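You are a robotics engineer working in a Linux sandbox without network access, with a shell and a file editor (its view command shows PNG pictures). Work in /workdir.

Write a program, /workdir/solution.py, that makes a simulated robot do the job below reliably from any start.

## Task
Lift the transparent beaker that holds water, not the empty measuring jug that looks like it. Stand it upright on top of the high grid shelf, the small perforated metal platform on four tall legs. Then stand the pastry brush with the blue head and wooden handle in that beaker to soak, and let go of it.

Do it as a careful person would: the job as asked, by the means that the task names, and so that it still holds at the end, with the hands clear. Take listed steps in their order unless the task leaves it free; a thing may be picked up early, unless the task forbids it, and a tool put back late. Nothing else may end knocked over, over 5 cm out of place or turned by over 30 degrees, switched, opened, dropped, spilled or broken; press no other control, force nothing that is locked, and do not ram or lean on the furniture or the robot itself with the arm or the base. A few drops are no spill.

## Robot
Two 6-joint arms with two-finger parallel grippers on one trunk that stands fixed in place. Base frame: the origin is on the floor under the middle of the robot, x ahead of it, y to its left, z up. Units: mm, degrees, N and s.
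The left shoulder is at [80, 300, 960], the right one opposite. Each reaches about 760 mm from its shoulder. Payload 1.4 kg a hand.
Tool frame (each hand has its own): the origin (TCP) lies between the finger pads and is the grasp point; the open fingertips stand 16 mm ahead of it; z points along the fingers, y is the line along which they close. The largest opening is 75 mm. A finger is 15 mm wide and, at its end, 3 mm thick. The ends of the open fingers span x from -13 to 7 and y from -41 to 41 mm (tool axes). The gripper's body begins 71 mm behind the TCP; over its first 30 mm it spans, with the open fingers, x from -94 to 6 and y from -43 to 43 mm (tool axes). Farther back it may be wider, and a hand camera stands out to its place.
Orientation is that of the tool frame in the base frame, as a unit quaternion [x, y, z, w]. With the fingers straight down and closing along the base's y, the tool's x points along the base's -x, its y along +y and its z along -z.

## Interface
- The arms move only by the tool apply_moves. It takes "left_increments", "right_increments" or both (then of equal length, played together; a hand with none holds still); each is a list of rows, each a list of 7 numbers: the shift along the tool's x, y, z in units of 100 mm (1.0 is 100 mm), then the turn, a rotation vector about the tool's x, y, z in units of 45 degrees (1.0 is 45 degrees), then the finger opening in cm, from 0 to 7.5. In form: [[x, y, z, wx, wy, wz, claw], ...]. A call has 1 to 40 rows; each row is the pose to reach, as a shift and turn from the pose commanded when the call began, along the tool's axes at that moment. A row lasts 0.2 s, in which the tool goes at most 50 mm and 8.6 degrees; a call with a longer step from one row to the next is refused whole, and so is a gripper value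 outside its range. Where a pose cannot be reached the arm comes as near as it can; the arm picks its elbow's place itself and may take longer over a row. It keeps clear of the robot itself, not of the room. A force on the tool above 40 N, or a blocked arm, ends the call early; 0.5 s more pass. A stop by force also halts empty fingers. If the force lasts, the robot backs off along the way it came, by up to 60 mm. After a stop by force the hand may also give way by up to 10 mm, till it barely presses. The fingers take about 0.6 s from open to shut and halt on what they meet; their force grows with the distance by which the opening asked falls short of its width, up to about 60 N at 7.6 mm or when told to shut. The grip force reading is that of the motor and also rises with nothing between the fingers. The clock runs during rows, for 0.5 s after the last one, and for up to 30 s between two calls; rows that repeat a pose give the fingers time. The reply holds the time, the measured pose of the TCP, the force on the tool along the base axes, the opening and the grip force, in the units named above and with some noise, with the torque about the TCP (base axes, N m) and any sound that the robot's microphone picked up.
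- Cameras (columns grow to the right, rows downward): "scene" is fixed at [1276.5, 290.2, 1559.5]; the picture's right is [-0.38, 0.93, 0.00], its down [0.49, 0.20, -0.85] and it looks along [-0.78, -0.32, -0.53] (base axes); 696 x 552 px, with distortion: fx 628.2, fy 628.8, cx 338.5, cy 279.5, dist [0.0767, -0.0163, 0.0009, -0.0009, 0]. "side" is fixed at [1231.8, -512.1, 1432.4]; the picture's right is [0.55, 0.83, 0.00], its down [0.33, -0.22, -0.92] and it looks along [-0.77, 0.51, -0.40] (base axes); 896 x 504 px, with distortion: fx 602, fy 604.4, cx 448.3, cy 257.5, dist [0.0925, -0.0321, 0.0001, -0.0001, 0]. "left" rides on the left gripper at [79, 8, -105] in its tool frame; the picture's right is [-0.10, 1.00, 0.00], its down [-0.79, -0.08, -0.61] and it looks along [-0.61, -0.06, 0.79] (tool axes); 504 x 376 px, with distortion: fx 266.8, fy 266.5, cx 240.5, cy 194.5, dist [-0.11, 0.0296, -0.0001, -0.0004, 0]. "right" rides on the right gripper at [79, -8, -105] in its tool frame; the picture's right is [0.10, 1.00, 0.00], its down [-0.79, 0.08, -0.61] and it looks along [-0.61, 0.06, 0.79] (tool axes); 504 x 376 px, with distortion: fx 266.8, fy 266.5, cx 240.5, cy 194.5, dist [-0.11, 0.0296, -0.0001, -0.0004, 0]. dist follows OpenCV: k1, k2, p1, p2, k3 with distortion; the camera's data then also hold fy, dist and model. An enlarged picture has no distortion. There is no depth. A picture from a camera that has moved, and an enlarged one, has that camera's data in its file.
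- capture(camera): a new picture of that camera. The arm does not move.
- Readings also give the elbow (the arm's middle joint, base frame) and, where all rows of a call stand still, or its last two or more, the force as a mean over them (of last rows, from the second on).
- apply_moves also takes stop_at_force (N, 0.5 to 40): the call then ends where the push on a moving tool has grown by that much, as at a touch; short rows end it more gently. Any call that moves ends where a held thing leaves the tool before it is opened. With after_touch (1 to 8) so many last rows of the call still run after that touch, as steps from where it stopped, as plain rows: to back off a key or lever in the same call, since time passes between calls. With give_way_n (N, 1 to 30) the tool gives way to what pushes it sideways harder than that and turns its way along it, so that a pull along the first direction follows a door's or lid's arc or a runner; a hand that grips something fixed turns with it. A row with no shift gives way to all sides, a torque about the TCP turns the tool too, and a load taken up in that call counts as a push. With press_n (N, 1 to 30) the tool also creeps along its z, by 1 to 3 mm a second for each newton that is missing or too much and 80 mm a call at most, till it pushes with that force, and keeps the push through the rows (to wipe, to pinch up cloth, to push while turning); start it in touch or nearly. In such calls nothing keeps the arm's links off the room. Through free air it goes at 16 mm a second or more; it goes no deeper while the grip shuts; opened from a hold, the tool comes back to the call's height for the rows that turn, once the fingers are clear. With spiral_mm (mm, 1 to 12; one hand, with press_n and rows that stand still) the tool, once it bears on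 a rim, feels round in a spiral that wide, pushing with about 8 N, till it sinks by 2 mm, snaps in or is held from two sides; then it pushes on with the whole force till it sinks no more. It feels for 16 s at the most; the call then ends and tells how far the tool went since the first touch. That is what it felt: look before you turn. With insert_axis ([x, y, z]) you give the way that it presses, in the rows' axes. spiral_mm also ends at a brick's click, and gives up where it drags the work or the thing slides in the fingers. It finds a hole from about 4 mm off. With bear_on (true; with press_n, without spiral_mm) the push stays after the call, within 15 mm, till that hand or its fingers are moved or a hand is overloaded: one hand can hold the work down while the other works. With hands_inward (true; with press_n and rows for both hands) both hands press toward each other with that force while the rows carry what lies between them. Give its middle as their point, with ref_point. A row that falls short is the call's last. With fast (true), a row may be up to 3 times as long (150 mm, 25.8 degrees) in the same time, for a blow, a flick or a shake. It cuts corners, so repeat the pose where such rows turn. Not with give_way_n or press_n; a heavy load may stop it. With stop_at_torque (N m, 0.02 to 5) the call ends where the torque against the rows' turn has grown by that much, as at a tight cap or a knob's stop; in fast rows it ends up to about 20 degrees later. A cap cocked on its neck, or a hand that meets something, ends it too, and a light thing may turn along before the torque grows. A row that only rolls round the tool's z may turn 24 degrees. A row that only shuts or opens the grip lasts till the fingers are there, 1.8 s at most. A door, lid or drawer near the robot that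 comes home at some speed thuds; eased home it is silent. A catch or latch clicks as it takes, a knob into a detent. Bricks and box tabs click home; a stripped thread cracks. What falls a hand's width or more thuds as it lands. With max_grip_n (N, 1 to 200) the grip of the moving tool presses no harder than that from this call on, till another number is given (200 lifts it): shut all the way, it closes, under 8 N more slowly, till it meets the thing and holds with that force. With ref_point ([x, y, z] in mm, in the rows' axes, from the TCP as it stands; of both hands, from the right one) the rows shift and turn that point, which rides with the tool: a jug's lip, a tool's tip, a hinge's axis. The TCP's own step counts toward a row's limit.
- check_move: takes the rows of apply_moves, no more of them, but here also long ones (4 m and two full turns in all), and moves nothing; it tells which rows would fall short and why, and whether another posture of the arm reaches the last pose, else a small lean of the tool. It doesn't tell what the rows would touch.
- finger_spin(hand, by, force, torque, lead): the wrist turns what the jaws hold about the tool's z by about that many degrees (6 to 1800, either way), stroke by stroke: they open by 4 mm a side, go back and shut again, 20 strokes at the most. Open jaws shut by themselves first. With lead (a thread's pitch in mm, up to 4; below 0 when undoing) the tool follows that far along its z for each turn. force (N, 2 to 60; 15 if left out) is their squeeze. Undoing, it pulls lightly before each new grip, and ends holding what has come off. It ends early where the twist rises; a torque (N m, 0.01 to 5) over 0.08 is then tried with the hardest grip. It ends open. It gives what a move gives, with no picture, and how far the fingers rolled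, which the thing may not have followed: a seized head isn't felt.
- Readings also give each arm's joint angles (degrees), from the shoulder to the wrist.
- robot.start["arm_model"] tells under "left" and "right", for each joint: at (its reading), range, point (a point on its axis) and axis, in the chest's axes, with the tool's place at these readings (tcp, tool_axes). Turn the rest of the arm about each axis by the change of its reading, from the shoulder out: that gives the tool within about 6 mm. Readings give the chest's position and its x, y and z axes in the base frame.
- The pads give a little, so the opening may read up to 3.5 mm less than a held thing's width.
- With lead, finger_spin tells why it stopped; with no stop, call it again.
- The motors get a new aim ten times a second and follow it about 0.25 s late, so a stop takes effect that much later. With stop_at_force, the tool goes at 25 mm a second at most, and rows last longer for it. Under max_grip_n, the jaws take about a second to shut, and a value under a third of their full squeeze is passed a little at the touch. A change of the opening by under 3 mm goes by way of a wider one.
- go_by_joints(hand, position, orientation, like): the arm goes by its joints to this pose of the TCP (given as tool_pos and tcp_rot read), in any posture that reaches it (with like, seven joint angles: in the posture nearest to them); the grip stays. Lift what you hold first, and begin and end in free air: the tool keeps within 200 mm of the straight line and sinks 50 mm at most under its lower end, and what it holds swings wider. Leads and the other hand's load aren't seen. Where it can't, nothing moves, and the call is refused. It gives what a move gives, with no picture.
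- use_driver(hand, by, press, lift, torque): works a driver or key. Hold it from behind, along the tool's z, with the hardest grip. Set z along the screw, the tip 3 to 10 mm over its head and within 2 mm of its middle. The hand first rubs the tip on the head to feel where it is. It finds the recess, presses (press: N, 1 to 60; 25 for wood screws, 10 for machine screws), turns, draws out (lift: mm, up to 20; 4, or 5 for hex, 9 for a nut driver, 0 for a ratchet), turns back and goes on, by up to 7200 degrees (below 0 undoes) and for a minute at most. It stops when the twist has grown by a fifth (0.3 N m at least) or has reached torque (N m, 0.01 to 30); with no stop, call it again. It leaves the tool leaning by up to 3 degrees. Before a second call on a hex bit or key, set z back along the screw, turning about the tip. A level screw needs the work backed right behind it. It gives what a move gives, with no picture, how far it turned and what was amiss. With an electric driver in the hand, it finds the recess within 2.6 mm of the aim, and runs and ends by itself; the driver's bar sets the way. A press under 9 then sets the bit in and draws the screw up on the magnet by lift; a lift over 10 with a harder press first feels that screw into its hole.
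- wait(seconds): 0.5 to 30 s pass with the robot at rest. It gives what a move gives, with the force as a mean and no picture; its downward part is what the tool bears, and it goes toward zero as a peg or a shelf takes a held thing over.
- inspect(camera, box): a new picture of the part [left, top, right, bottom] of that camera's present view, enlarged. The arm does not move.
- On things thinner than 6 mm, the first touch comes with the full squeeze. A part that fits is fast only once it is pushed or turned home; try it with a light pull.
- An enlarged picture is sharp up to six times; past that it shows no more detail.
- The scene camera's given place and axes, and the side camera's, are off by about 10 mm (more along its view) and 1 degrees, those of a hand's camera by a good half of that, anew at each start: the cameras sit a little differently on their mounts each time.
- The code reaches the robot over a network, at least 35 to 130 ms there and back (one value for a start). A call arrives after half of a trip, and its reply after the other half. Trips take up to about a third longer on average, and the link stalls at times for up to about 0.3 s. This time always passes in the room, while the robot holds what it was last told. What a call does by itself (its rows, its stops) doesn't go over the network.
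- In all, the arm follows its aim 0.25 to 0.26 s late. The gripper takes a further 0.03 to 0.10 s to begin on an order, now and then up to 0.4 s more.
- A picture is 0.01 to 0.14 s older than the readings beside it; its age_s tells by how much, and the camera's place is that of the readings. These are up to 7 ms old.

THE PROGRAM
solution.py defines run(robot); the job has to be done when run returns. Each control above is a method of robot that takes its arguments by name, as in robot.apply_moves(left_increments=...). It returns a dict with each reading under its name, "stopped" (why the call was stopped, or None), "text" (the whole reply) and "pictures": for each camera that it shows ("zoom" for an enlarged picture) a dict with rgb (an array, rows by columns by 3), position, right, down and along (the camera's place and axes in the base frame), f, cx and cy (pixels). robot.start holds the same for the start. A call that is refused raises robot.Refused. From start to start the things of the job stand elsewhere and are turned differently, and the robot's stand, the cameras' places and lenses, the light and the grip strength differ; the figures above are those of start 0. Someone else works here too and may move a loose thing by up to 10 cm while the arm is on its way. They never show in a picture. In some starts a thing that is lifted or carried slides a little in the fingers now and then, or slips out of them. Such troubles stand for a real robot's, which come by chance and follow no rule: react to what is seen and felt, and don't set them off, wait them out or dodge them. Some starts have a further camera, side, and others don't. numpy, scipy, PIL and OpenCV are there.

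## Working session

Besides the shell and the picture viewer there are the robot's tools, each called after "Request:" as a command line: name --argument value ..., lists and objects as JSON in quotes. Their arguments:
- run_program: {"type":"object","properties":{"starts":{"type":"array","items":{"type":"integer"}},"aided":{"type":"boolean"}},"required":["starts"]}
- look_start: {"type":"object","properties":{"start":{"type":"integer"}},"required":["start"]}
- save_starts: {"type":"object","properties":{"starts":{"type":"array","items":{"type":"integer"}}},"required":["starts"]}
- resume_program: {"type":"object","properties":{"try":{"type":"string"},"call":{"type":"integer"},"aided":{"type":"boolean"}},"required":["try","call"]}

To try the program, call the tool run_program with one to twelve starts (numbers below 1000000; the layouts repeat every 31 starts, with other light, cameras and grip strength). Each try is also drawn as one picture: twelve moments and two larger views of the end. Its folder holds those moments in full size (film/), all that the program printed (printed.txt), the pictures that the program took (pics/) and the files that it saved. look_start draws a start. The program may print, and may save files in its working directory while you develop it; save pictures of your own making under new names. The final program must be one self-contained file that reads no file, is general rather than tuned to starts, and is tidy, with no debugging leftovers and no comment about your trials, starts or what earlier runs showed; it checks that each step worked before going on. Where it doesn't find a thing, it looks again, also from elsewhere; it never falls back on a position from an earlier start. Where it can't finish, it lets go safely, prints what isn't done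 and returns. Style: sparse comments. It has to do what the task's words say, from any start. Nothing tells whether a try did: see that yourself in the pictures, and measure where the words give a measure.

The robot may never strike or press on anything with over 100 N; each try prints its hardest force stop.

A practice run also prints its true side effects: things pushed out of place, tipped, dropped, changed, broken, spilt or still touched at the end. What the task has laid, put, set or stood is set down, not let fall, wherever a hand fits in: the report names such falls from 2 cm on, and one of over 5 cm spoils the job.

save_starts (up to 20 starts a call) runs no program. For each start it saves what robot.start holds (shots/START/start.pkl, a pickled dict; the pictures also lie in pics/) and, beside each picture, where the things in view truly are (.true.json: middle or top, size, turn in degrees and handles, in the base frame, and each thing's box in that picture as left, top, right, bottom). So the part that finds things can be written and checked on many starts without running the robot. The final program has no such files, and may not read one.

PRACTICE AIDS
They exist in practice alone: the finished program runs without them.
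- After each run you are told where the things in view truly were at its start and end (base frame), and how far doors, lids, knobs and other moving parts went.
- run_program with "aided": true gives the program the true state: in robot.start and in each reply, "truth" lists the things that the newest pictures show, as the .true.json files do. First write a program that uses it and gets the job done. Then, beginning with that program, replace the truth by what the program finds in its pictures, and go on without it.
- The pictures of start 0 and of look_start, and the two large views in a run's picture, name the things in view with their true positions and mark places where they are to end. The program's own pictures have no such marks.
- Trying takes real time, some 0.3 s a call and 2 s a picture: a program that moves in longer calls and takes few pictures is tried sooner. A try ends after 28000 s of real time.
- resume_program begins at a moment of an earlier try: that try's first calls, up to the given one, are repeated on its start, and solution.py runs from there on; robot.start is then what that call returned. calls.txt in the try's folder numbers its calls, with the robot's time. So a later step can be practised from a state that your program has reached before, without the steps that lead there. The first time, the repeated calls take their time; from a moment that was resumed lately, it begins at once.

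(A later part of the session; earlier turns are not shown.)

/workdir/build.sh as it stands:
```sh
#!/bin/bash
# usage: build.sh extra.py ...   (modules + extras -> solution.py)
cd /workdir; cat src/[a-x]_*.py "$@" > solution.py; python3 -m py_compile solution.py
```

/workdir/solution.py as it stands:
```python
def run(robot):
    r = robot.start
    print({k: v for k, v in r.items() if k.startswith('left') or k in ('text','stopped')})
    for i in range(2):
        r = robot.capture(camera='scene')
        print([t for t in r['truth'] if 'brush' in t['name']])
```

```bash
cd /workdir && cat src/k_beaker.py
```

```text
# ---------------------------------------------------------------- moving the beaker

FIRM = 4.  # the least merit of a grip that may carry the beaker to the shelf
SURE = 6.5  # a grip on the handle with this score needs no better
EMPTY = 1.2  # fingers that shut below this hold nothing
HIGH, LOW = 40., 9.  # how far the beaker hovers over the shelf, and over the ground while it is shifted


def handle_grips(turns=np.arange(-97.5, 98, 7.5), pitches=(5, 10, 15, 20, 25, 30), heights=(62, 70, 78, 86)):
    turn, pitch, height = combos(turns, pitches, heights)
    p, R = np.c_[0 * height - Beaker.HANDLE, 0 * height, height], tool_rot(turn, pitch)
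    tool = tool_balls('right', 34.)
    P = p[:, None] + tool[:, :3] @ inverse(R)
    gap = np.minimum(Beaker.from_wall(P) - 4, Beaker.from_bridge(P)) - tool[:, 3]
    ok = (gap[:, :FINGERS].min(1) > 0) & (gap[:, FINGERS:].min(1) > 6)
    merit = 10 - np.abs(turn) / 40 - np.abs(pitch - 18) / 20 - np.abs(height - 70) / 16
    return SimpleNamespace(p=p[ok], R=R[ok], merit=merit[ok], back=(12 * UP - 65 * heading(turn))[ok], ready=R[ok],
                           opening=np.full(ok.sum(), 34.))


def rim_grips():
    """One finger dips inside and the two pinch the wall; a flatter hand and a nearer spot save reach."""
    place, way, pitch, ahead = combos(np.arange(0, 360, 5), [-1, 1], np.r_[7, 10:26:2.5, 30], [17, 11, 5])
    along, depth = heading(place + 90 * way), np.minimum(42 * np.tan(np.radians(pitch)), 23)[:, None]
    R = spin(heading(place + 90), 6.2) @ tool_rot(place + 90 * way, pitch)
    p = ring(55.3 - (42 - ahead[:, None]) ** 2 / 216, Beaker.HEIGHT - depth, place)
    p += ahead[:, None] * along - R @ [6, 0, 16]
    tool = tool_balls('right', 24.)
    P = p[:, None] + tool[:, :3] @ inverse(R)
    gap = np.min([Beaker.from_spout(P), Beaker.from_bridge(P), Beaker.from_handle(P)], 0) - tool[:, 3]
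    ok = (gap.min(1) > 3) & ((Beaker.from_wall(P) - tool[:, 3])[:, FINGERS:].min(1) > 6)
    merit = np.interp(pitch, [7, 15, 20, 25, 30], [0, 3.5, 5, 6, 6.3]) - np.maximum(8 - gap.min(1), 0) / 10
    merit = np.where(ahead < 17, np.minimum(merit, FIRM) - (17 - ahead) / 7, merit)
    return SimpleNamespace(p=p[ok], R=R[ok], merit=merit[ok], back=((depth + 20) * UP - 28 * along)[ok],
                           ready=tool_rot(place + 90 * way, pitch / 3)[ok], opening=np.full(ok.sum(), 24.))


def comfort(scene, arm, p, R, opening, held=None, but=None):
    """Rates poses by their room to joint limits and obstacles: 0 is ample, -inf is not possible."""
    q, free = arm.solve(p, R)
    out, ok = np.full(free.shape, -np.inf), free > 0
    gap = scene.gaps(arm, q[ok], opening, held, but, alone=True).min(-1)
    out[ok] = np.where(gap > 7, np.minimum(gap - 20, 0) / 13 + np.minimum(free[ok] - 10, 0) / 10, -np.inf)
    return out


def ranked_grips(scene):
    """The grips that can be taken on the beaker, the best first."""
    beaker, found = scene.beaker, []
    for arm in scene.arms:
        for kind in (handle_grips(), rim_grips()):
            ease = [comfort(scene, arm, beaker.at(p), beaker.R @ R, kind.opening[0], but=beaker)
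                    for p, R in ((kind.p, kind.R), (kind.p + kind.back, kind.ready))]
            kind.score = kind.merit + np.min(ease, 0)
            found += rows(kind, np.flatnonzero(kind.score > -np.inf), arm=arm)
    return sorted(found, key=lambda grip: -grip.score)


def stands(scene, grip, feet, turns, hover):
    """Rates places where this grip could set the beaker down and leave it."""
    R = spin(UP, turns)
    return np.min([comfort(scene, grip.arm, feet + R @ (grip.p + step), R @ grip.R, grip.opening, but=scene.beaker)
                   for step in (0 * UP, hover * UP, grip.back)], 0)


def shelf_stand(scene, grip):
    turns, nearer = combos(np.arange(0, 360, 5), [0, 12])
    feet = scene.shelf.p + nearer[:, None] * heading(bearing(BASE[grip.arm.hand] - scene.shelf.p))
    ease = stands(scene, grip, feet, turns, HIGH) - nearer / 8
    swing = np.abs(grip.arm.solve(feet + spin(UP, turns) @ grip.p, spin(UP, turns) @ grip.R)[0][:, 4])
    k = np.argmax(ease - swing / 100)
    return Beaker(feet[k], spin(UP, turns[k])), ease[k]


def plan_shelving(scene, grips):
    """The best firm grip together with a stand on the shelf."""
    best = SimpleNamespace(score=-np.inf)
    for arm in scene.arms:
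        for grip in [grip for grip in grips if grip.arm is arm and grip.merit >= FIRM][:120]:
            if grip.score > best.score:
                stand, ease = shelf_stand(scene, grip)
                if grip.score + ease > best.score:
                    best = SimpleNamespace(grip=grip, stand=stand, lift=HIGH, score=grip.score + ease)
    return best


def prospects(scene, feet, turns):
    """Rates stands by the best grip on the handle from there to the shelf, or by how far they are from one."""
    kind, best = handle_grips(np.arange(-75, 76, 15), [20], [70]), np.full(len(feet), -np.inf)
    for arm in scene.arms:
        for grip in rows(kind, range(len(kind.p)), arm=arm):
            worth = grip.merit + shelf_stand(scene, grip)[1]
            if worth > SURE:
                best = np.maximum(best, worth + stands(scene, grip, feet, turns, 30))
    good = best > SURE + .5
    to_turn = np.abs(wrap(turns[:, None] - turns[good])).min(1, initial=180)
    far = length(feet - min(BASE.values(), key=lambda base: length(base - scene.shelf.p)))
    return np.where(good, np.minimum(best, 9), SURE - 1 - to_turn / 30 - np.maximum(far - 670, 0) / 25)


def plan_shift(scene, grips):
    """A grip, and a stand nearby that brings the handle into reach, or nearer to it."""
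    beaker, best = scene.beaker, SimpleNamespace(score=-np.inf)
    x, y, turn = combos(np.arange(-96, 25, 12), np.arange(-60, 61, 15), np.arange(-165, 166, 15))
    shift, now = np.c_[x, y, 0 * x], bearing(beaker.R[:, 0])
    ok = scene.from_fixtures(beaker.p + shift[:, None] + ring(38, -2, np.arange(0, 360, 45))).max(1) < 0
    for share in (.33, .67, 1):
        P = Beaker.BALLS[:, :3] @ inverse(spin(UP, now + share * turn)) + (beaker.p + share * shift + 30 * UP)[:, None]
        ok &= (scene.from_fixtures(P) - Beaker.BALLS[:, 3]).min(1) > 22 * share
    shift, turn = shift[ok], turn[ok]
    worth = prospects(scene, beaker.p + np.r_[shift, [0 * UP]], now + np.r_[turn, 0])
    gain = worth[:-1] - min(worth[-1], SURE) - length(shift) / 200 - np.abs(turn) / 300
    shift, turn, gain = shift[gain > .2], turn[gain > .2], gain[gain > .2]
    kinds = np.array([np.r_[grip.R[:, 2], grip.p / 100, grip.arm is scene.arms[0]] for grip in grips]).reshape(-1, 7)
    for k in distinct(kinds, np.array([grip.score for grip in grips]), .16, 40) if len(gain) else ():
        grip = grips[k]
        score = gain + min(grip.score - FIRM, 0) / 2.5
        score += np.min([stands(scene, grip, beaker.p + share * shift, now + share * turn, 15) for share in (.5, 1)], 0)
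        j = score.argmax()
        if score[j] > best.score:
            stand = Beaker(beaker.p + shift[j], spin(UP, now + turn[j]))
            best = SimpleNamespace(grip=grip, stand=stand, lift=LOW, score=score[j])
    return best


def plan_move(scene, tried):
    """The beaker goes up by its handle; till that is in reach, it is shifted and turned by its rim."""
    grips = ranked_grips(scene)
    direct = plan_shelving(scene, grips)
    if direct.score < SURE and (tried < 7 or direct.score == -np.inf):
        shift = plan_shift(scene, grips)
        if shift.score > -np.inf:
            return shift
    if direct.score == -np.inf:
        raise Trouble('the beaker is out of reach')
    return direct


def find_beaker(scene, near, views=()):
    last, scene.beaker, feet = scene.beaker, None, ground(scene, 3, shelf=scene.been_high)
    found = find(scene, lambda views: search_beaker(views, feet), beaker_match, near, views, last, proof=shows_water)
    scene.beaker = found or last
    if found is None:
        raise Trouble('the beaker of water was not found')


def on_shelf(scene):
    off = np.abs((scene.beaker.p - scene.shelf.p) @ scene.shelf.R)
    return off[2] < 10 and off[:2].max() < SHELF_HALF - Beaker.FOOT - 3


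def sight_beaker(scene, grip, beaker, shift, turn):
    """The beaker as the gripping hand's camera sees it, or None if it is not about where it should be."""
    view = scene.look(grip.arm)

    def rate(p, R):
        return beaker_match(view, p, R, 1.5)

    beaker = refine(rate, beaker, shift, turn, grip.p)
    handle, in_sight = handle_match(view, beaker.p[None], beaker.R[None])[:, 0]
    scene.note('sight', view, beaker, rate, handle, in_sight)
    by_handle = Beaker.from_handle(grip.p) < 0
    return None if beaker.rated(rate) < .22 or by_handle and handle < .6 * in_sight - .1 else beaker


def hand_poses(grip, states):
    """Where the hand is for upright beakers given as x, y, z and turn."""
    R = spin(UP, states[..., 3])
    return states[..., :3] + R @ grip.p, R @ grip.R


def beaker_way(scene, grip, stand, lift):
    """From where the beaker stands: up, across to that height above the new stand, and down."""
    arm, source = grip.arm, scene.beaker
    held = source.seen_from(source.at(grip.p), source.R @ grip.R)

    def gaps(states):
        q, free = arm.solve(*hand_poses(grip, states))
        return scene.gaps(arm, q, 10., held, source).min(-1), 16 + 8 * free

    start = np.r_[source.p, bearing(source.R[:, 0])]
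    end = np.r_[stand.p, start[3] + wrap(bearing(stand.R[:, 0]) - start[3])]
    raised = start + np.r_[min(lift, 30) * (UP + .3 * heading(bearing(BASE[arm.hand] - source.p))), 0]
    way = scene.route(raised, end + [0, 0, lift, 0], np.array([70., 70, 70 if lift == HIGH else 2, 25]), gaps,
                      (40, 25, 12) if lift == HIGH else (8,))
    if way is None:
        raise Trouble('no free way for the beaker')
    return np.r_[[start], way, [end]]


def sight_held(scene, grip):
    arm = grip.arm
    seen = sight_beaker(scene, grip, arm.held.carried(*arm.pose()), [4, 4, 6], [4, 4, 5])
    arm.held = seen.seen_from(*arm.pose()) if seen else arm.held
    return seen


def holds_well(scene, grip):
    seen = sight_held(scene, grip)
    return seen and ((grip.arm.pose()[0] - seen.p) @ seen.R - grip.p)[2] < 9 and angle(seen.R[:, 2], UP) < 11


def righted(scene, grip, state):
    """The hand's pose that brings the beaker, as it now hangs, to its stand, as upright as the arm can."""
    arm, seen = grip.arm, sight_held(scene, grip)
    p, R = arm.pose()
    for share in (1, .5, 0) if seen else ():
        turn = rotv(share * np.cross(seen.R[:, 2], UP))
        low = Beaker.FOOT * length((turn @ seen.R)[:2, 2])
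        pose = state[:3] + low * UP + turn @ (p - seen.p), turn @ R
        if comfort(scene, arm, pose[0] + np.outer([0, 20], UP), np.array([pose[1]] * 2), arm.opening).min() > -np.inf:
            return pose
    return hand_poses(grip, state)


def set_down(scene, grip, state):
    """Lowers the beaker till its stand bears it, and lets go."""
    arm = grip.arm
    height = max((arm.pose()[0] - hand_poses(grip, state)[0])[2], 0)
    p, R = righted(scene, grip, state)
    arm.line(p + height * UP, R, .3)
    scene.note('hover')
    arm.line(p, R, .15)
    if arm.opening < EMPTY:
        raise Trouble('the beaker left the fingers')
    arm.held, arm.trim = None, np.zeros(6)
    scene.beaker = Beaker(state[:3], spin(UP, state[3]))
    arm.line(p - 4 * UP, R, .05)
    arm.line(arm.pose()[0] * UP + p * [1, 1, 0], R, .1)
    scene.note('borne')
    arm.grip(grip.opening)


def carry(scene, grip, way, high):
    """Takes the gripped beaker along the way in short legs; if the hold fails early on the way up, it goes back."""
    arm, least = grip.arm, min(.6 * grip.arm.opening, grip.arm.opening - 1.5)
    legs = [np.linspace(a, b, int(length(b - a) / 70) + 2)[1:] for a, b in zip(way[1:-2], way[2:-1])]
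    states, passed = np.concatenate([way[:2]] + legs), 0
    try:
        for passed, (a, b) in enumerate(zip(states, states[1:])):
            scene.been_high |= b[2] > scene.shelf.p[2]
            arm.follow(*hand_poses(grip, np.linspace(a, b, 30)), .5 if passed else .2)
            if not passed:
                arm.settle(*hand_poses(grip, b), 4.)
                scene.note('raised')
            if high and passed < len(states) / 2 and (arm.opening < least or not (passed or holds_well(scene, grip))):
                raise Trouble('the beaker is not held well')
        arm.settle(*hand_poses(grip, states[-1]), 3.)
    except Trouble:
        if arm.opening >= EMPTY:
            for state in states[1:passed + 1][::-1]:
                arm.line(*hand_poses(grip, state), .4)
            set_down(scene, grip, way[0])
        raise
    set_down(scene, grip, way[-1])


def move_beaker(scene, grip, stand, lift):
    arm = grip.arm

    def pose(share=0.):
        return scene.beaker.at(grip.p + share * grip.back), scene.beaker.R @ (grip.ready if share == 1 else grip.R)

    def check():
        scene.beaker = sight_beaker(scene, grip, scene.beaker, [3, 3, 3], [0, 0, 1.5])
        if scene.beaker is None:
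            raise Trouble('the beaker is no longer where it was seen')

    park(scene, scene.other(arm))
    arm.grip(grip.opening)
    scene.travel(arm, arm.solve(*pose(1))[0])
    arm.settle(*pose(1), 2.)
    check()
    try:
        arm.line(*pose(.1), .3)
        arm.settle(*pose())
        check()
        # The deeper the pads sit on the round wall, the farther it wedges them apart.
        for least in (5.5, 5., 4.5) if lift == HIGH else (4.5, 3.5, 2.):
            arm.grip(grip.opening)
            arm.settle(*pose())
            arm.grip(0.)
            scene.note('shut')
            if arm.opening > least:
                break
            scene.beaker.p -= 2.5 * UP
        if not least < arm.opening < grip.opening - 9:
            raise Trouble('the fingers did not get the beaker')
        way = beaker_way(scene, grip, stand, lift)
        arm.held, scene.beaker = scene.beaker.seen_from(*pose()), None
        carry(scene, grip, way, lift == HIGH)
    finally:
        arm.held = None
        arm.grip(grip.opening)
        p, R = arm.pose()
        arm.line(p + R @ grip.R.T @ grip.back, R, .3)


def shelve_beaker(scene, views=()):
    near = np.array([700., 0.])
        find_beaker(scene, near, views)
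        scene.note('found')
        if on_shelf(scene):
            return
        plan = plan_move(scene, tried)
        near, views = scene.beaker.p, ()
        scene.note('plan', plan.grip, plan.stand)
        try:
            move_beaker(scene, plan.grip, plan.stand, plan.lift)
        except Trouble as trouble:
            print(trouble)
    raise Trouble('the beaker could not be put on the shelf')
```

```bash
cd /workdir && cat src/m_brush.py src/n_soak.py
```

```text
# ---------------------------------------------------------------- grips on the brush, and poses for it

BRUSH_OPENING = 36.
NEAR_END = 150.  # a grip beyond this place on the handle stays above the beaker's rim
LEAN = 27.
GENTLE, SNUG = 14., 25.  # grip forces for the brush's middle and its end; a harder pinch can shoot it out


def brush_grips(places, pitches, leans, twists=(0,), lying=False):
    """Grips in the brush's frame; one with a twist turns the lying brush into line as the fingers shut."""
    place, way, pitch, lean, twist = combos(places, [0, 180], pitches, leans, twists)
    R, spot = spin([1., 0, 0], lean) @ tool_rot(way, pitch), np.outer(place, [1, 0, 0])
    if lying:
        corner = np.c_[np.clip(.7 * (90 - pitch) - 1, -8, 6), 0 * pitch, 0 * pitch + 16]
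        p = spot + np.outer(np.abs(lean) / 7 - Brush.THICK / 2, UP) - apply(R, corner)
    else:
        p = spot - R @ [-3, 0, 5]
    turn = spin(UP, twist)
    return SimpleNamespace(p=p, R=R, at=spot + apply(turn, p - spot), turned=turn @ R, place=place, pitch=pitch,
                           lean=lean, twist=twist, opening=BRUSH_OPENING + 4 + .6 * np.abs(twist))


def in_hand(p, R):
    """The brush in the frame of a tool that has this pose in the brush's own frame."""
    return Brush(np.zeros(3), np.eye(3)).seen_from(p, R)


def tool_for(held, p, R):
    """The tool's poses that give the held thing these poses."""
    R = R @ held.R.T
    return p - R @ held.p, R


def best_dip(scene, arm, held):
    """The pose, head down and leaning in the beaker, to which this hold can best bring the brush."""
    side, twist = combos(np.arange(0, 360, 15), np.arange(0, 360, 15))
    R = spin(UP, side) @ spin([0., 1, 0], LEAN - 90) @ spin([1., 0, 0], twist)
    low = np.abs(R[:, 2, 1]) * Brush.WIDE / 2 + np.abs(R[:, 2, 2]) * Brush.THICK / 2
    p = scene.beaker.p - 14 * heading(side) + np.outer(low + 6, UP)
    at, turn = tool_for(held, p, R)
    ease = np.zeros(len(p))
    for step in (0, 120 * UP, 50 * UP, -75 * turn[..., 2]):
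        ok = ease > -np.inf
        ease[ok] = np.minimum(ease[ok], comfort(scene, arm, (at + step)[ok], turn[ok], BRUSH_OPENING, but=scene.brush))
    q = arm.solve(at + 120 * UP, turn)[0]
    ease -= np.maximum(50 - q[:, 2], 0) / 40 + np.abs(q[:, 4:]).sum(1) / 400
    k = ease.argmax()
    return Brush(p[k], R[k]), ease[k]


def hands_apart(giver, held, taker, p, R):
    """The gap between the two hands for grips of the taker, given in the brush's frame, while each comes or goes."""
    def cloud(arm, p, R):
        tool = tool_balls(arm.hand, BRUSH_OPENING)
        tool = np.r_[tool, tool - [0, 0, 28, 0], tool - [0, 0, 56, 0]]
        return p[..., None, :] + tool[:, :3] @ inverse(R), tool[:, 3]

    (theirs, r0), (ours, r1) = cloud(giver, -held.p @ held.R, held.R.T), cloud(taker, p, R)
    gap = (cdist(ours.reshape(-1, 3), theirs) - r0).min(1).reshape(len(p), -1) - r1
    return np.minimum(gap.min(1), (Brush.distance(ours) - r1)[:, FINGERS:TOOL_BALLS].min(1))


def takers_grips(scene, arm):
    """Grips in free air with their merit: those that can dip the brush, or else some that leave its end free."""
    pitches, leans = np.arange(50, 126, 15), np.arange(0, 360, 90)
    grips = brush_grips([168, 182], pitches, leans)
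    ease = np.repeat([best_dip(scene, arm, in_hand(p, R))[1] for p, R in zip(grips.p[::4], grips.R[::4])], 4)
    dips = ease.max() > -np.inf
    if not dips:
        grips, ease = brush_grips([85], pitches, leans), -3
    grips.dips = dips
    grips.merit = ease - np.abs(grips.pitch - 90) / 100 - (grips.lean % 180 > 0) / 4 - (grips.place > 175) / 5
    return grips


def plan_handover(scene, giver, held, grips, over):
    """The taker's grip and a pose of the brush, about over that point, where the two hands can meet."""
    taker = scene.other(giver)
    merit = grips.merit + np.interp(hands_apart(giver, held, taker, grips.p, grips.R), [8, 9, 25], [-1e3, -1, 0])
    q = scene.rng.uniform([-45, -25, 48, -70, -68, -95], [45, 70, 125, 70, 68, 95], (40000, 6))
    q[:, 0] += bearing(over - BASE[taker.hand])
    p, R = fk(taker.hand, q)
    ok = (length((p - over)[:, :2]) < 260) & (p[:, 2] > over[2] + 70) & (p[:, 2] < over[2] + 380)
    q, p, R, best = q[ok], p[ok], R[ok], None
    for k in np.argsort(-merit)[:10]:
        if merit[k] < -100 or best and merit[k] < best.score:
            break
        turn = R @ grips.R[k].T
        tip = p - turn @ grips.p[k]
        pose, middle = tool_for(held, tip, turn), tip + turn @ [100, 0, 0]
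        (own, free), ready = giver.solve(*pose), taker.solve(p - 55 * R[..., 2], R)
        free = np.min([free, ready[1], giver.solve(pose[0] - 55 * pose[1][..., 2], pose[1])[1], own[:, 2] - 35], 0)
        score = merit[k] + np.minimum(free - 14, 0) / 12 - length(middle - over - 170 * UP) / 200
        score -= np.maximum(scene.shelf.p[0] - 30 - middle[:, 0], 0) / 80  # stay well over the table
        some = [j for j in np.argsort(np.where(free > 3, -score, np.inf))[:60] if free[j] > 3]
        for j in some:
            if best and score[j] < best.score:
                break
            (ours, r0), (theirs, r1) = balls(giver.hand, own[j], 20.), balls(taker.hand, np.array([q[j], ready[0][j]]), 20.)
            apart = cdist(ours, theirs.reshape(-1, 3)).reshape(len(r0), 2, -1).min(1) - r0[:, None] - r1
            apart[:TOOL_BALLS, :TOOL_BALLS] = np.inf
            room = min(scene.gaps(giver, own[j], 20., held, scene.brush, True).min(), apart.min(),
                       scene.gaps(taker, np.array([q[j], ready[0][j]]), BRUSH_OPENING, None, scene.brush, True).min())
            if room > 30:
                best = SimpleNamespace(score=score[j], p=grips.p[k], R=grips.R[k], brush=Brush(tip[j], turn[j]))
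    return best


def lift_step(arm, p, height):
    return height * (UP + .3 * heading(bearing(BASE[arm.hand] - p)))


def ranked_picks(scene):
    """The grips that can be taken on the lying brush, the best first."""
    brush, picks = scene.brush, []
    for twist in (0, -15, 15, -30, 30, -45, 45):
        grips = brush_grips([75, 90, 105, 120, 160, 180], np.r_[42:60:3, 60:121:10], np.arange(-18, 19, 6), [twist], True)
        merit = -(grips.lean / 6.5) ** 2 - (twist / 26) ** 2 - np.maximum(55 - grips.pitch, 0) / 12
        merit -= np.abs(grips.place - 105) / 80 + np.maximum(100 - grips.place, 0) / 25
        p, R, opening = brush.at(grips.at), brush.R @ grips.turned, grips.opening[0]
        spot = np.outer(grips.place, [1, 0, 0])[:, None]
        swept = brush.at(spot + (Brush.BALLS[:, :3] - spot) @ spin(UP, twist).T)
        has_room = (scene.from_fixtures(swept).min(1) > 3) | (twist == 0)
        for arm in scene.arms:
            q, free = arm.solve(p, R)
            free = np.min([free] + [arm.solve(p + lift_step(arm, brush.p, up), R)[1] + 2 for up in (35, 60)], 0)
            ok = np.flatnonzero((free > 0) & has_room)
            P, radii = balls(arm.hand, q[ok], opening)
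            gap = np.minimum(scene.gaps(arm, q[ok], opening, None, brush, True), brush.away(P) - radii + 3)
            gap[:, TOOL_BALLS:] -= 16
            palm = gap[:, FINGERS:].min(1)
            score = merit[ok] + np.minimum(palm - 14, 0) / 8 + np.minimum(free[ok] - 12, 0) / 7
            fits = (palm > 4) & (gap[:, :FINGERS].min(1) > -8)
            grips.score = np.zeros(len(p))
            grips.score[ok] = score
            picks += rows(grips, ok[fits], arm=arm)
    return sorted(picks, key=lambda pick: -pick.score)


def plan_pick(scene):
    """The best grip from which the brush can get into the beaker, directly or by way of the other hand."""
    picks, takes = ranked_picks(scene), {arm: takers_grips(scene, arm) for arm in scene.arms}
    ends = [pick for pick in picks if pick.place > NEAR_END and takes[pick.arm].dips][:60]
    direct = [(pick.score + best_dip(scene, pick.arm, in_hand(pick.p, pick.R))[1], pick) for pick in ends]
    score, best = max([(-np.inf, None)] + direct, key=lambda entry: entry[0])
    for dips in (True, False) if score < -3.5 else ():
        useful = [pick for pick in picks if takes[scene.other(pick.arm)].dips == dips == (pick.place < NEAR_END)]
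        for pick in useful[:8]:
            grips, over = takes[scene.other(pick.arm)], scene.brush.at(Brush.MIDDLE)
            if pick.score - 2 > score and plan_handover(scene, pick.arm, in_hand(pick.p, pick.R), grips, over):
                return pick
    return best


def plan_laying(scene, arm, near):
    """A pose of the hand that lays the brush on the table near that point, as flat as its hold allows."""
    turn, tilt, flip, x, y = combos(np.arange(0, 360, 15), [0, 12, 25, 40], np.arange(0, 360, 90), [0, 40], [-70, 0, 70])
    R = spin(UP, turn) @ spin([0., 1, 0], -tilt) @ spin([1., 0, 0], flip)
    body, p = Brush.BALLS[:, :3] @ inverse(R), near + np.c_[x, y, 0 * x] - R @ Brush.MIDDLE
    p[:, 2] = scene.table() + 7 - body[..., 2].min(1)
    ease = np.where(scene.from_fixtures(p[:, None] + body).min(1) > 6, -tilt / 10 - np.hypot(x, y) / 100, -np.inf)
    p, R = tool_for(arm.held, p, R)
    ease += np.min([comfort(scene, arm, p + up * UP, R, BRUSH_OPENING) for up in (12, 60)], 0)
    if ease.max() == -np.inf:
        raise Trouble('there is no place to lay the brush down')
    return p[ease.argmax()], R[ease.argmax()]


# ---------------------------------------------------------------- moving the brush

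def ratings(match, views, thing):
    return np.array([match(view, thing.p[None], thing.R[None])[0] for view in views])


def find_brush(scene):
    def search(views):
        return search_brush(views, spots[np.abs(scene.from_fixtures(spots)) < 6])

    scene.brush, spots = None, ground(scene, 4, shelf=True)
    scene.brush = find(scene, search, brush_match, scene.brush_spot, steep=(35, 85))
    if scene.brush is None:
        raise Trouble('the brush was not found')
    scene.brush_spot = scene.brush.at(Brush.MIDDLE)


def sight_brush(scene, arm, brush, shift, turn, pivot):
    """The brush as the camera of the hand that goes for it sees it."""
    view = scene.look(arm)

    def rate(p, R):
        return brush_match(view, p, R, 1.5)

    seen = refine(rate, brush, shift, turn, pivot, brush.R)
    scene.note('sightb', [view], brush, seen)
    if seen.rated(rate) < .3:
        raise Trouble('the brush is no longer where it was seen')
    return seen


def draw_back(arm, way):
    arm.grip(max(arm.claw, BRUSH_OPENING))
    p, R = arm.pose()
    arm.line(p + way, R, .3)


def pick_up(scene, pick):
    arm = pick.arm

    def pose(height):
        return scene.brush.at(pick.at) + lift_step(arm, scene.brush.p, height), scene.brush.R @ pick.turned

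    def check():
        scene.brush = sight_brush(scene, arm, scene.brush, [1.5, 3, 1], [0, 0, 1.5], [pick.place, 0, 0])

    park(scene, scene.other(arm))
    arm.grip(pick.opening)
    above = pose(60)
    scene.travel(arm, arm.solve(*above)[0])
    try:
        check()
        arm.line(*pose(14), .4)
        arm.settle(*pose(14), 1.5)
        check()
        p, R = pose(0)
        arm.settle(p + 12 * UP, R)
        arm.line(p - 10 * UP, R, .12)
        scene.note('down')
        arm.grip(0., GENTLE if pick.place < NEAR_END else SNUG)
        scene.note('shut')
        if not 5 < arm.opening < 30:
            arm.grip(pick.opening)
            raise Trouble('the fingers did not get the brush')
        arm.held, scene.brush = in_hand(pick.p, pick.R), None
    finally:
        arm.line(*above, .3)


def watch(scene, arm, count=1, also=np.zeros((0, 3))):
    """Lets the other hand's camera tell how the brush sits in this hand, from so many good views."""
    brush, views = arm.held.carried(*arm.pose()), []
    for _ in range(count + 2):
        view = scene.view_from(scene.other(arm), np.r_[brush.at(Brush.MARKS), also], (220, 420), (5, 70), views)
        if view is None or arm.opening < EMPTY:
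            break
        views.append(view)
        seen = search_held(views, arm.held.carried(*arm.pose()), *arm.pose())
        scene.note('sightb', views, brush, seen)
        evidence = ratings(brush_match, views, seen)
        if (evidence > .7).sum() >= count:
            arm.held = seen.seen_from(*arm.pose())
            return views
        if evidence.max() > .5:
            brush = seen
    raise Trouble('the brush was not seen well in the hand')


def hand_over(scene, giver):
    taker = scene.other(giver)
    watch(scene, giver)
    plan = plan_handover(scene, giver, giver.held, takers_grips(scene, taker), scene.brush_spot)
    if plan is None:
        raise Trouble('the hands cannot meet')
    scene.note('handover', plan)

    def pose(back):
        brush = giver.held.carried(*giver.pose())
        return brush.at(plan.p - back * plan.R[:, 2]), brush.R @ plan.R

    def check():
        seen = sight_brush(scene, taker, giver.held.carried(*giver.pose()), [1.5, 4, 4], [0, 2, 2], plan.p)
        giver.held = seen.seen_from(*giver.pose())
        if hands_apart(giver, giver.held, taker, plan.p[None], plan.R[None])[0] < 2:
            raise Trouble('the brush has slid, and the hands would touch')

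    park(scene, taker)
    scene.travel(giver, giver.solve(*tool_for(giver.held, plan.brush.p, plan.brush.R))[0])
    taker.grip(BRUSH_OPENING)
    scene.travel(taker, taker.solve(*pose(55))[0])
    check()
    leaver = taker
    try:
        taker.line(*pose(20), .3)
        taker.settle(*pose(20), 2.)
        check()
        taker.line(*pose(0), .2)
        taker.settle(*pose(0), 1.5)
        taker.grip(0., SNUG)
        scene.note('taken')
        if not 4 < taker.opening < 30:
            raise Trouble('the other hand did not get the brush')
        leaver, taker.held, giver.held = giver, in_hand(plan.p, plan.R), None
    finally:
        draw_back(leaver, -55 * leaver.pose()[1][:, 2])


def can_dip(scene, arm):
    return (-arm.held.p @ arm.held.R)[0] > NEAR_END - 10 and best_dip(scene, arm, arm.held)[1] > -np.inf


def confirm_beaker(scene, views):
    """Whether the beaker still stands about where it was seen; if not, it is looked for again."""
    def rate(p, R):
        return sum(beaker_match(view, p, R) for view in views)

    beaker = refine(rate, scene.beaker, [4, 4, 2], [0, 0, 2])
    scene.note('confirm', ratings(beaker_match, views, beaker), beaker)
    if ratings(beaker_match, views, beaker).max() < .4:
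        find_beaker(scene, beaker.p)
        return False
    scene.beaker = beaker
    return True


def dip(scene, arm):
    """Lowers the brush head first to the beaker's bottom and lets it lean on the rim."""
    other, goal, tip = scene.other(arm), best_dip(scene, arm, arm.held)[0], scene.beaker.p
    p, R = tool_for(arm.held, goal.p, goal.R)
    park(scene, other)
    scene.travel(arm, arm.solve(p + 120 * UP, R)[0])
    if not confirm_beaker(scene, watch(scene, arm, 2, scene.beaker.at(Beaker.MARKS))):
        raise Trouble('the beaker was no longer where it had been seen')
    goal.p += scene.beaker.p - tip
    p, R = tool_for(arm.held, goal.p, goal.R)
    if comfort(scene, arm, p + np.outer([0, 50, 120], UP), np.array([R] * 3), BRUSH_OPENING).min() == -np.inf:
        raise Trouble('the brush has slid too far for this posture')
    park(scene, other)
    for height in (120, 30):
        arm.line(p + height * UP, R, .3)
        arm.settle(p + height * UP, R, 2.)
    arm.line(p - 3 * UP, R, .15)
    scene.note('dipped', goal)
    arm.held, scene.brush = None, goal
    draw_back(arm, -75 * R[:, 2])


def soaks(scene):
    """Whether the brush is seen to stand in the beaker, with its head at the bottom."""
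    targets, views = np.r_[scene.beaker.at(Beaker.MARKS), scene.beaker.at(ring(70, 190, np.arange(0, 360, 90)))], []
    scene.brush = scene.brush or Brush(scene.beaker.p, spin([0., 1, 0], -90))
    for arm in scene.arms * 2:
        view = scene.view_from(arm, targets, (240, 420), (10, 60), views)
        views += [view] if view else []
        if view and len(views) > 1:
            brush = search_standing(views, scene.beaker)
            scene.note('final', views, scene.brush, brush)
            tip = brush.p - scene.beaker.p
            if np.sort(ratings(brush_match, views, brush))[-2] > .45 and length(tip[:2]) < 50 and tip[2] < 22:
                scene.brush = brush
                return confirm_beaker(scene, views) or on_shelf(scene)
    return False


def lay_down(scene, arm):
    p, R = plan_laying(scene, arm, scene.brush_spot)
    park(scene, scene.other(arm))
    scene.travel(arm, arm.solve(p + 60 * UP, R)[0])
    arm.line(p - 2 * UP, R, .2)
    arm.held = None
    draw_back(arm, 60 * UP)


def soak_brush(scene):
    failures, dipped = 0, False
    for turn in range(16):
        for arm in scene.arms:
            arm.held = arm.held if arm.opening >= EMPTY else None
        arm = next((arm for arm in scene.arms if arm.held), None)
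        if arm is None:
            if not on_shelf(scene):
                shelve_beaker(scene)
            if dipped and soaks(scene):
                return
            if turn >= 12:
                break
            find_brush(scene)
            scene.note('foundb')
            pick, failures, dipped = plan_pick(scene), 0, False
            if pick is None:
                raise Trouble('the brush is out of reach')
            scene.note('pick', pick)
        try:
            if arm is None:
                pick_up(scene, pick)
            elif failures >= 3 or turn >= 14 or not on_shelf(scene):
                lay_down(scene, arm)
            elif can_dip(scene, arm):
                dipped = True
                dip(scene, arm)
            else:
                hand_over(scene, arm)
        except Trouble as trouble:
            print(trouble)
            failures += 1
    raise Trouble('the brush could not be stood in the beaker')
```

```bash
cd /workdir && cat src/x_run.py tmp/dev_common.py tmp/test_all.py; cat tmp/pl3.py; cat summ.py
```

```text
# ---------------------------------------------------------------- the job

def retire(scene):
    """Lays the brush down if it is still held, and takes the hands away."""
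    for arm in scene.arms:
        try:
            if arm.held and arm.opening >= EMPTY:
                lay_down(scene, arm)
            park(scene, arm)
        except Trouble as trouble:
            print(trouble)


def run(robot):
    scene, undone = Scene(robot), ['standing the beaker on the shelf', 'standing the brush in the beaker']
    try:
        find_shelf(scene)
        for arm in scene.arms[::-1]:
            learn_arm(scene, arm)
            park(scene, arm)
        scene.note('surveyed')
        shelve_beaker(scene, scene.views)
        undone.pop(0)
        soak_brush(scene)
        print('Done: the brush soaks in the beaker on the shelf.')
    except Trouble as trouble:
        print(f'Not done: {" and ".join(undone)}, because {trouble}.')
    finally:
        retire(scene)

import pickle, time
np.set_printoptions(suppress=True,linewidth=220,precision=1)
def truth_of(r): return {t['name']: t for t in r['truth']}
def true_beaker(T):
    b=T['transparent beaker']; c=np.array(b['centre'])+13*heading(b['yaw']); c[2]=b['foot_top_z'][0]
    return Beaker(c,spin(UP,b['yaw']))
def true_brush(T):
    r=T['pastry brush']; e=heading(r['yaw'])
    return Brush(np.array(r['centre'])+103*e-.5*UP,spin(UP,r['yaw']+180))
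def dump(scene,**more):
    pickle.dump(dict(views=[dict(rgb=v.rgb,position=v.p,right=v.R[:,0],down=v.R[:,1],along=v.R[:,2],f=v.f[0],fy=v.f[1],cx=v.c[0],cy=v.c[1],dist=v.dist,hand=v.arm.hand,read=v.read,opening=v.opening,tool=v.arm.true(v.read,v.arm.errors,v.load),tag=getattr(v,'tag',''),T=getattr(v,'T',None)) for v in scene.views],
        shelf=(scene.shelf.p,scene.shelf.R) if scene.shelf else None,plate=scene.plate,errors=[a.errors for a in scene.arms],**more),open('views.pkl','wb'))
def truths(sc):
    if 'truth' not in sc.robot.start: return False
    for cam in ('scene','side'):
        if cam in sc.robot.start['pictures']: sc.T.update(truth_of(sc.robot.capture(camera=cam)))
    return True
def brush_err(sc,b):
    r=sc.T['pastry brush']; c=np.array(r['centre'])+sc.off; e=unit(np.array(r['handles'][0])-np.array(r['centre']))
    return 'err %s axis %.0f'%(((b.at([103,0,0])-c)@b.R).round(0),angle(e,b.R[:,0]))
def note(sc,tag,*a):
    if tag=='surveyed':
        if sc.T: sc.off=sc.shelf.p-sc.T['high grid shelf']['top']
        print('off',sc.off,len(sc.views)); return
    if tag=='plan':
        grip,stand=a; print('plan',grip.arm.hand,grip.opening,grip.p,'pitch',round(np.degrees(np.arcsin(-grip.R[2,2]))),round(grip.merit,1),round(grip.score,1),stand.p,round(bearing(stand.R[:,0]))); return
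    if tag=='sight':
        v,b,rate,h,s=a; v.tag='sight'; old=sc.beaker or v.arm.held.carried(*v.arm.pose()); print('    sight ev %.2f handle %.2f/%.2f'%(b.rated(rate),h,s),'moved',b.p-old.p,'tilt %.0f'%angle(b.R[:,2],UP)); return
    if tag=='pick':
        k=a[0]; print('pick',k.arm.hand,'place',k.place,'pitch',k.pitch,'lean',k.lean,'twist',k.twist,'score %.1f'%k.score); return
    if tag=='handover':
        k=a[0]; print('handover',k.p,'z',k.R[:,2],'y',k.R[:,1],'at',k.brush.at([100,0,0]),'score %.1f'%k.score); return
    aided=truths(sc) if tag in ('sightb','found','foundb','dipped','final','hover','down') else False
    if tag=='confirm': print('    confirm',a[0].round(2).tolist(),a[1].p-sc.beaker.p); return
    if tag in('sightb','final'):
        vs,old,b=a
        for v in vs: v.tag=tag; v.T=dict(sc.T,old=(old.p,old.R),seen=(b.p,b.R),beaker_seen=(sc.beaker.p,sc.beaker.R))
        print('    #%d %s %s'%(len(sc.views)-1,v.arm.hand,tag),ratings(brush_match,vs,b).round(2).tolist(),'moved',(b.at([103,0,0])-old.at([103,0,0]))@old.R,np.degrees(logm(old.R.T@b.R)).round(),brush_err(sc,b) if aided else '',b.p-sc.beaker.p if tag=='final' else ''); return
    print('   ',tag,end=' ')
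    if tag=='found': print('seen',sc.beaker.at([0,0,4])-sc.off,round(bearing(sc.beaker.R[:,0])),'views',len(sc.views),end=' ')
    if tag in ('found','hover') and aided: b=sc.T['transparent beaker']; print('true',sc.T.get('beaker',{}).get('top'),b['yaw'],b['tilt'],end=' ')
    if tag=='foundb':
        print(sc.brush.at([103,0,0])-sc.off,round(bearing(sc.brush.R[:,0])),'views',len(sc.views),brush_err(sc,sc.brush) if aided else '',end=' ')
        for v in sc.views[-2:]: v.tag='foundb'; v.T=dict(sc.T,seen=(sc.brush.p,sc.brush.R))
    if tag in ('dipped','final') and aided: r=sc.T['pastry brush']; print(r['centre'],r['foot_top_z'],r['tilt'],end=' ')
    if tag=='dipped' and aided: print(brush_err(sc,a[0]),end=' ')
    if tag=='down':
        arm=min(sc.arms,key=lambda arm:arm.pose()[0][2]); p,R=arm.pose()
        print(np.sort((p+np.array([[x,s*arm.opening/2,16] for x in(6,-11) for s in(-1,1)])@R.T)[:,2]-sc.table()),'q',arm.read.round(),'trim',arm.trim,end=' ')
    for arm in sc.arms:
        if arm.claw==0 and arm.opening>1: print(' open',arm.hand,arm.opening,end='')
    print(flush=True)
Scene.note=note
_init=Scene.__init__
def init(sc,robot):
    global SC
    _init(sc,robot); SC=sc; sc.T=truth_of(robot.start) if 'truth' in robot.start else {}; sc.T0=dict(sc.T); sc.off=np.zeros(3)
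Scene.__init__=init
_run=run
def run(robot):
    try: _run(robot)
    finally: dump(SC,T=SC.T0,off=SC.off)
import sys; sys.path.insert(0,'.')
from fake import *
import fake
def stage(n):
    sc=staged(n); plan=plan_shelving(sc,ranked_grips(sc))
    sc.beaker=plan.stand if plan.score>6.5 else Beaker(sc.shelf.p,spin(UP,60)); return sc
def cups(sc,pick):
    q=pick.arm.solve(sc.brush.at(pick.at),sc.brush.R@pick.turned)[0]; P,r=balls(pick.arm.hand,q,pick.opening)
    return min((from_post(P,sc.shelf.p+[x,y,0],42,895)-r).min() for x,y in ((195,362),(126,548),(180,548)))
def describe(sc):
    t=time.time(); pick=plan_pick(sc)
    if pick is None: print('NONE'); return
    held=in_hand(pick.p,pick.R); z=pick.R[:,2]
    print(pick.arm.hand,'at',pick.place,'phi %.0f lean %.0f twist %.0f score %.1f cup %.0f'%(angle(z,[1,0,0]),pick.lean,pick.twist,pick.score,cups(sc,pick)),end=' ')
    if pick.place>NEAR_END and best_dip(sc,pick.arm,held)[1]>-np.inf: print('DIRECT %.1f'%best_dip(sc,pick.arm,held)[1],end=' ')
    else:
        o=sc.other(pick.arm); h=plan_handover(sc,pick.arm,held,takers_grips(sc,o),sc.brush.at(Brush.MIDDLE))
        d,e=best_dip(sc,o,in_hand(h.p,h.R))
        print('hand %.1f'%h.score,h.brush.at([100,0,0]),'take',round(h.p[0]),'phi %.0f'%angle(h.R[:,2],[1,0,0]),'dip %.1f'%e,end=' ')
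    print('t %.1f'%(time.time()-t))
if __name__=='__main__':
  for n in map(int,sys.argv[1:]) if sys.argv[1:] else range(31):
    sc=stage(n); print(n,sc.brush.at([103,0,0])[:2],round(bearing(sc.brush.R[:,0])),end=' '); describe(sc)
import json,glob,pickle,os,numpy as np
def truth(s):
    seen={}
    for f in glob.glob(f'shots/{s}/pics/*.true.json'):
        for t in json.load(open(f))['things']: seen[t['name']]=t
    return seen
if __name__=='__main__':
  for s in sorted(map(int,os.listdir('shots'))):
    st=pickle.load(open(f'shots/{s}/start.pkl','rb'))
    T=truth(s)
    b=T['transparent beaker'];sh=T['high grid shelf'];br=T['pastry brush']
    y=np.radians(b['yaw']); ax=np.array(b['centre'][:2])+13*np.array([np.cos(y),np.sin(y)])
    h=np.array(b['handles'][0][:2])
    R=np.array([60,-300]);L=np.array([60,300])
    n=np.linalg.norm
    print(s,'side' in st['pictures'],'shelf',sh['top'],'cup',ax.round(),'yaw',b['yaw'],'dR %.0f dL %.0f hR %.0f hL %.0f'%(n(ax-R),n(ax-L),n(h-R),n(h-L)),'brush',br['centre'],br['yaw'],'bR %.0f bL %.0f'%(n(br['handles'][0][:2]-R),n(br['handles'][0][:2]-L)),[k for k in T if k not in('transparent beaker','high grid shelf','pastry brush','beaker','measuring cup') and 'wax' not in k])
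```

```bash
cd /workdir && ./build.sh tmp/dev_common.py tmp/test_all.py && time python tmp/pl3.py 2>&1 | tail -35
```

```text
0 [568. -30.] 82 left at 105.0 phi 132 lean -6 twist 15 score -1.8 cup 194 hand -0.8 [ 563.1   -9.9 1018. ] take 165 phi 95 dip -0.0 t 1.5
1 [518.  99.] 101 left at 105.0 phi 123 lean 0 twist 0 score 0.0 cup 156 hand -0.4 [ 562.8  105.2 1079. ] take 165 phi 95 dip -0.0 t 1.5
2 [620. 103.] 76 left at 105.0 phi 132 lean -6 twist 30 score -2.8 cup 119 hand -0.3 [ 613.7  133.1 1029.2] take 165 phi 95 dip -0.0 t 0.7
3 [553. 108.] 99 left at 160.0 phi 100 lean -6 twist -15 score -2.0 cup 142 DIRECT -0.0 t 0.8
4 [576. 167.] -77 left at 105.0 phi 57 lean 0 twist 0 score -0.1 cup 149 hand -0.7 [ 601.9  155.5 1032.6] take 167 phi 110 dip -0.0 t 1.1
5 [547. 101.] -97 left at 105.0 phi 57 lean 0 twist 15 score -0.3 cup 123 hand -0.5 [ 571.4  135.9 1044.9] take 165 phi 95 dip -0.0 t 1.4
6 [590.  22.] 104 left at 120.0 phi 126 lean 0 twist 15 score -0.6 cup 181 hand -0.9 [ 591.    56.6 1002.6] take 181 phi 110 dip -0.0 t 1.4
7 [554.  94.] 84 left at 160.0 phi 100 lean -6 twist 0 score -2.3 cup 133 DIRECT -0.0 t 0.8
8 [592.  96.] 94 left at 105.0 phi 126 lean 0 twist 15 score -0.5 cup 157 hand -0.4 [ 610.1  137.8 1029.2] take 165 phi 95 dip -0.0 t 0.9
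9 [601. 216.] -41 left at 105.0 phi 57 lean 0 twist 0 score 0.0 cup 99 hand -0.5 [ 556.7  247.5 1024.1] take 165 phi 95 dip -0.0 t 1.3
10 [523. -32.] -77 left at 105.0 phi 57 lean 0 twist 0 score 0.0 cup 195 hand -0.6 [ 543.4  -20.7 1026.4] take 165 phi 95 dip -0.0 t 1.7
11 [591. 183.] 9 left at 105.0 phi 57 lean 0 twist 0 score 0.0 cup 115 hand -0.5 [ 552.3  157.5 1044.9] take 165 phi 95 dip -0.1 t 1.3
12 [617. 230.] -105 left at 160.0 phi 110 lean 6 twist -15 score -3.1 cup 107 DIRECT -0.3 t 0.7
13 [579. 176.] 101 left at 160.0 phi 100 lean 0 twist 0 score -2.4 cup 76 DIRECT -0.3 t 0.7
14 [588. -45.] -93 left at 105.0 phi 45 lean 0 twist 30 score -2.2 cup 186 hand -0.7 [ 657.3    8.1 1044.9] take 165 phi 95 dip -0.0 t 1.5
15 [527.  50.] -82 left at 105.0 phi 57 lean 0 twist 0 score 0.0 cup 178 hand -0.6 [ 579.5   75.  1025.4] take 165 phi 95 dip -0.1 t 1.6
16 [520.  28.] 90 left at 105.0 phi 123 lean 0 twist 0 score 0.0 cup 160 hand -0.7 [ 561.1   93.1 1007.4] take 165 phi 95 dip -0.0 t 1.6
17 [523. 141.] -86 left at 160.0 phi 70 lean 0 twist 15 score -1.1 cup 171 DIRECT -1.2 t 0.8
18 [598.  31.] -84 left at 105.0 phi 48 lean 0 twist 15 score -0.9 cup 166 hand -0.5 [ 623.4   66.3 1044.9] take 165 phi 95 dip -0.0 t 1.2
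19 [565.  90.] 166 left at 105.0 phi 123 lean 0 twist 0 score 0.0 cup 140 hand -0.3 [ 583.7   77.8 1079. ] take 165 phi 95 dip -0.0 t 1.1
20 [585. 101.] -147 left at 105.0 phi 126 lean 0 twist 0 score -0.1 cup 122 hand -0.3 [ 591.   141.7 1026.3] take 164 phi 80 dip -0.1 t 1.1
21 [516.  57.] -92 left at 105.0 phi 57 lean 0 twist 0 score 0.0 cup 146 hand -0.6 [ 563.7   87.  1060.8] take 165 phi 95 dip -0.0 t 1.5
22 [580.  77.] -102 left at 105.0 phi 54 lean 6 twist 15 score -1.3 cup 163 hand -0.5 [ 597.7  103.1 1044.9] take 165 phi 95 dip -0.0 t 1.3
23 [628.  95.] 6 left at 105.0 phi 51 lean 0 twist 0 score -0.3 cup 140 hand -0.4 [ 608.2   88.7 1044.9] take 165 phi 95 dip -0.0 t 0.9
24 [595.  32.] -89 left at 105.0 phi 42 lean 6 twist 0 score -3.3 cup 118 hand -0.5 [ 575.8   24.  1037.8] take 165 phi 95 dip -0.1 t 1.5
25 [519.  39.] 95 left at 105.0 phi 123 lean 0 twist 0 score 0.0 cup 187 hand -0.7 [ 546.1  -31.5 1025.7] take 168 phi 125 dip -0.0 t 1.5
26 [535.  12.] 108 left at 105.0 phi 123 lean 0 twist 0 score 0.0 cup 189 hand -0.8 [ 562.5   64.3 1023.6] take 168 phi 125 dip -0.0 t 1.5
27 [526. -14.] -107 left at 105.0 phi 51 lean 0 twist 15 score -0.7 cup 173 hand -0.7 [ 540.   -14.9 1026.4] take 165 phi 95 dip -0.0 t 1.6
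28 [567. 183.] 77 left at 180.0 phi 70 lean -6 twist -15 score -2.2 cup 123 DIRECT -1.1 t 0.7
29 [582. 187.] -104 left at 105.0 phi 60 lean 6 twist 15 score -1.2 cup 56 hand -1.3 [ 563.6  214.5 1024.1] take 165 phi 95 dip -0.1 t 1.3
30 [520.  46.] -82 left at 105.0 phi 57 lean 0 twist 0 score 0.0 cup 186 hand -0.7 [ 564.4   66.9 1030.4] take 164 phi 80 dip -0.1 t 1.6
real	0m50.193s
user	0m49.702s
sys	0m0.864s
```

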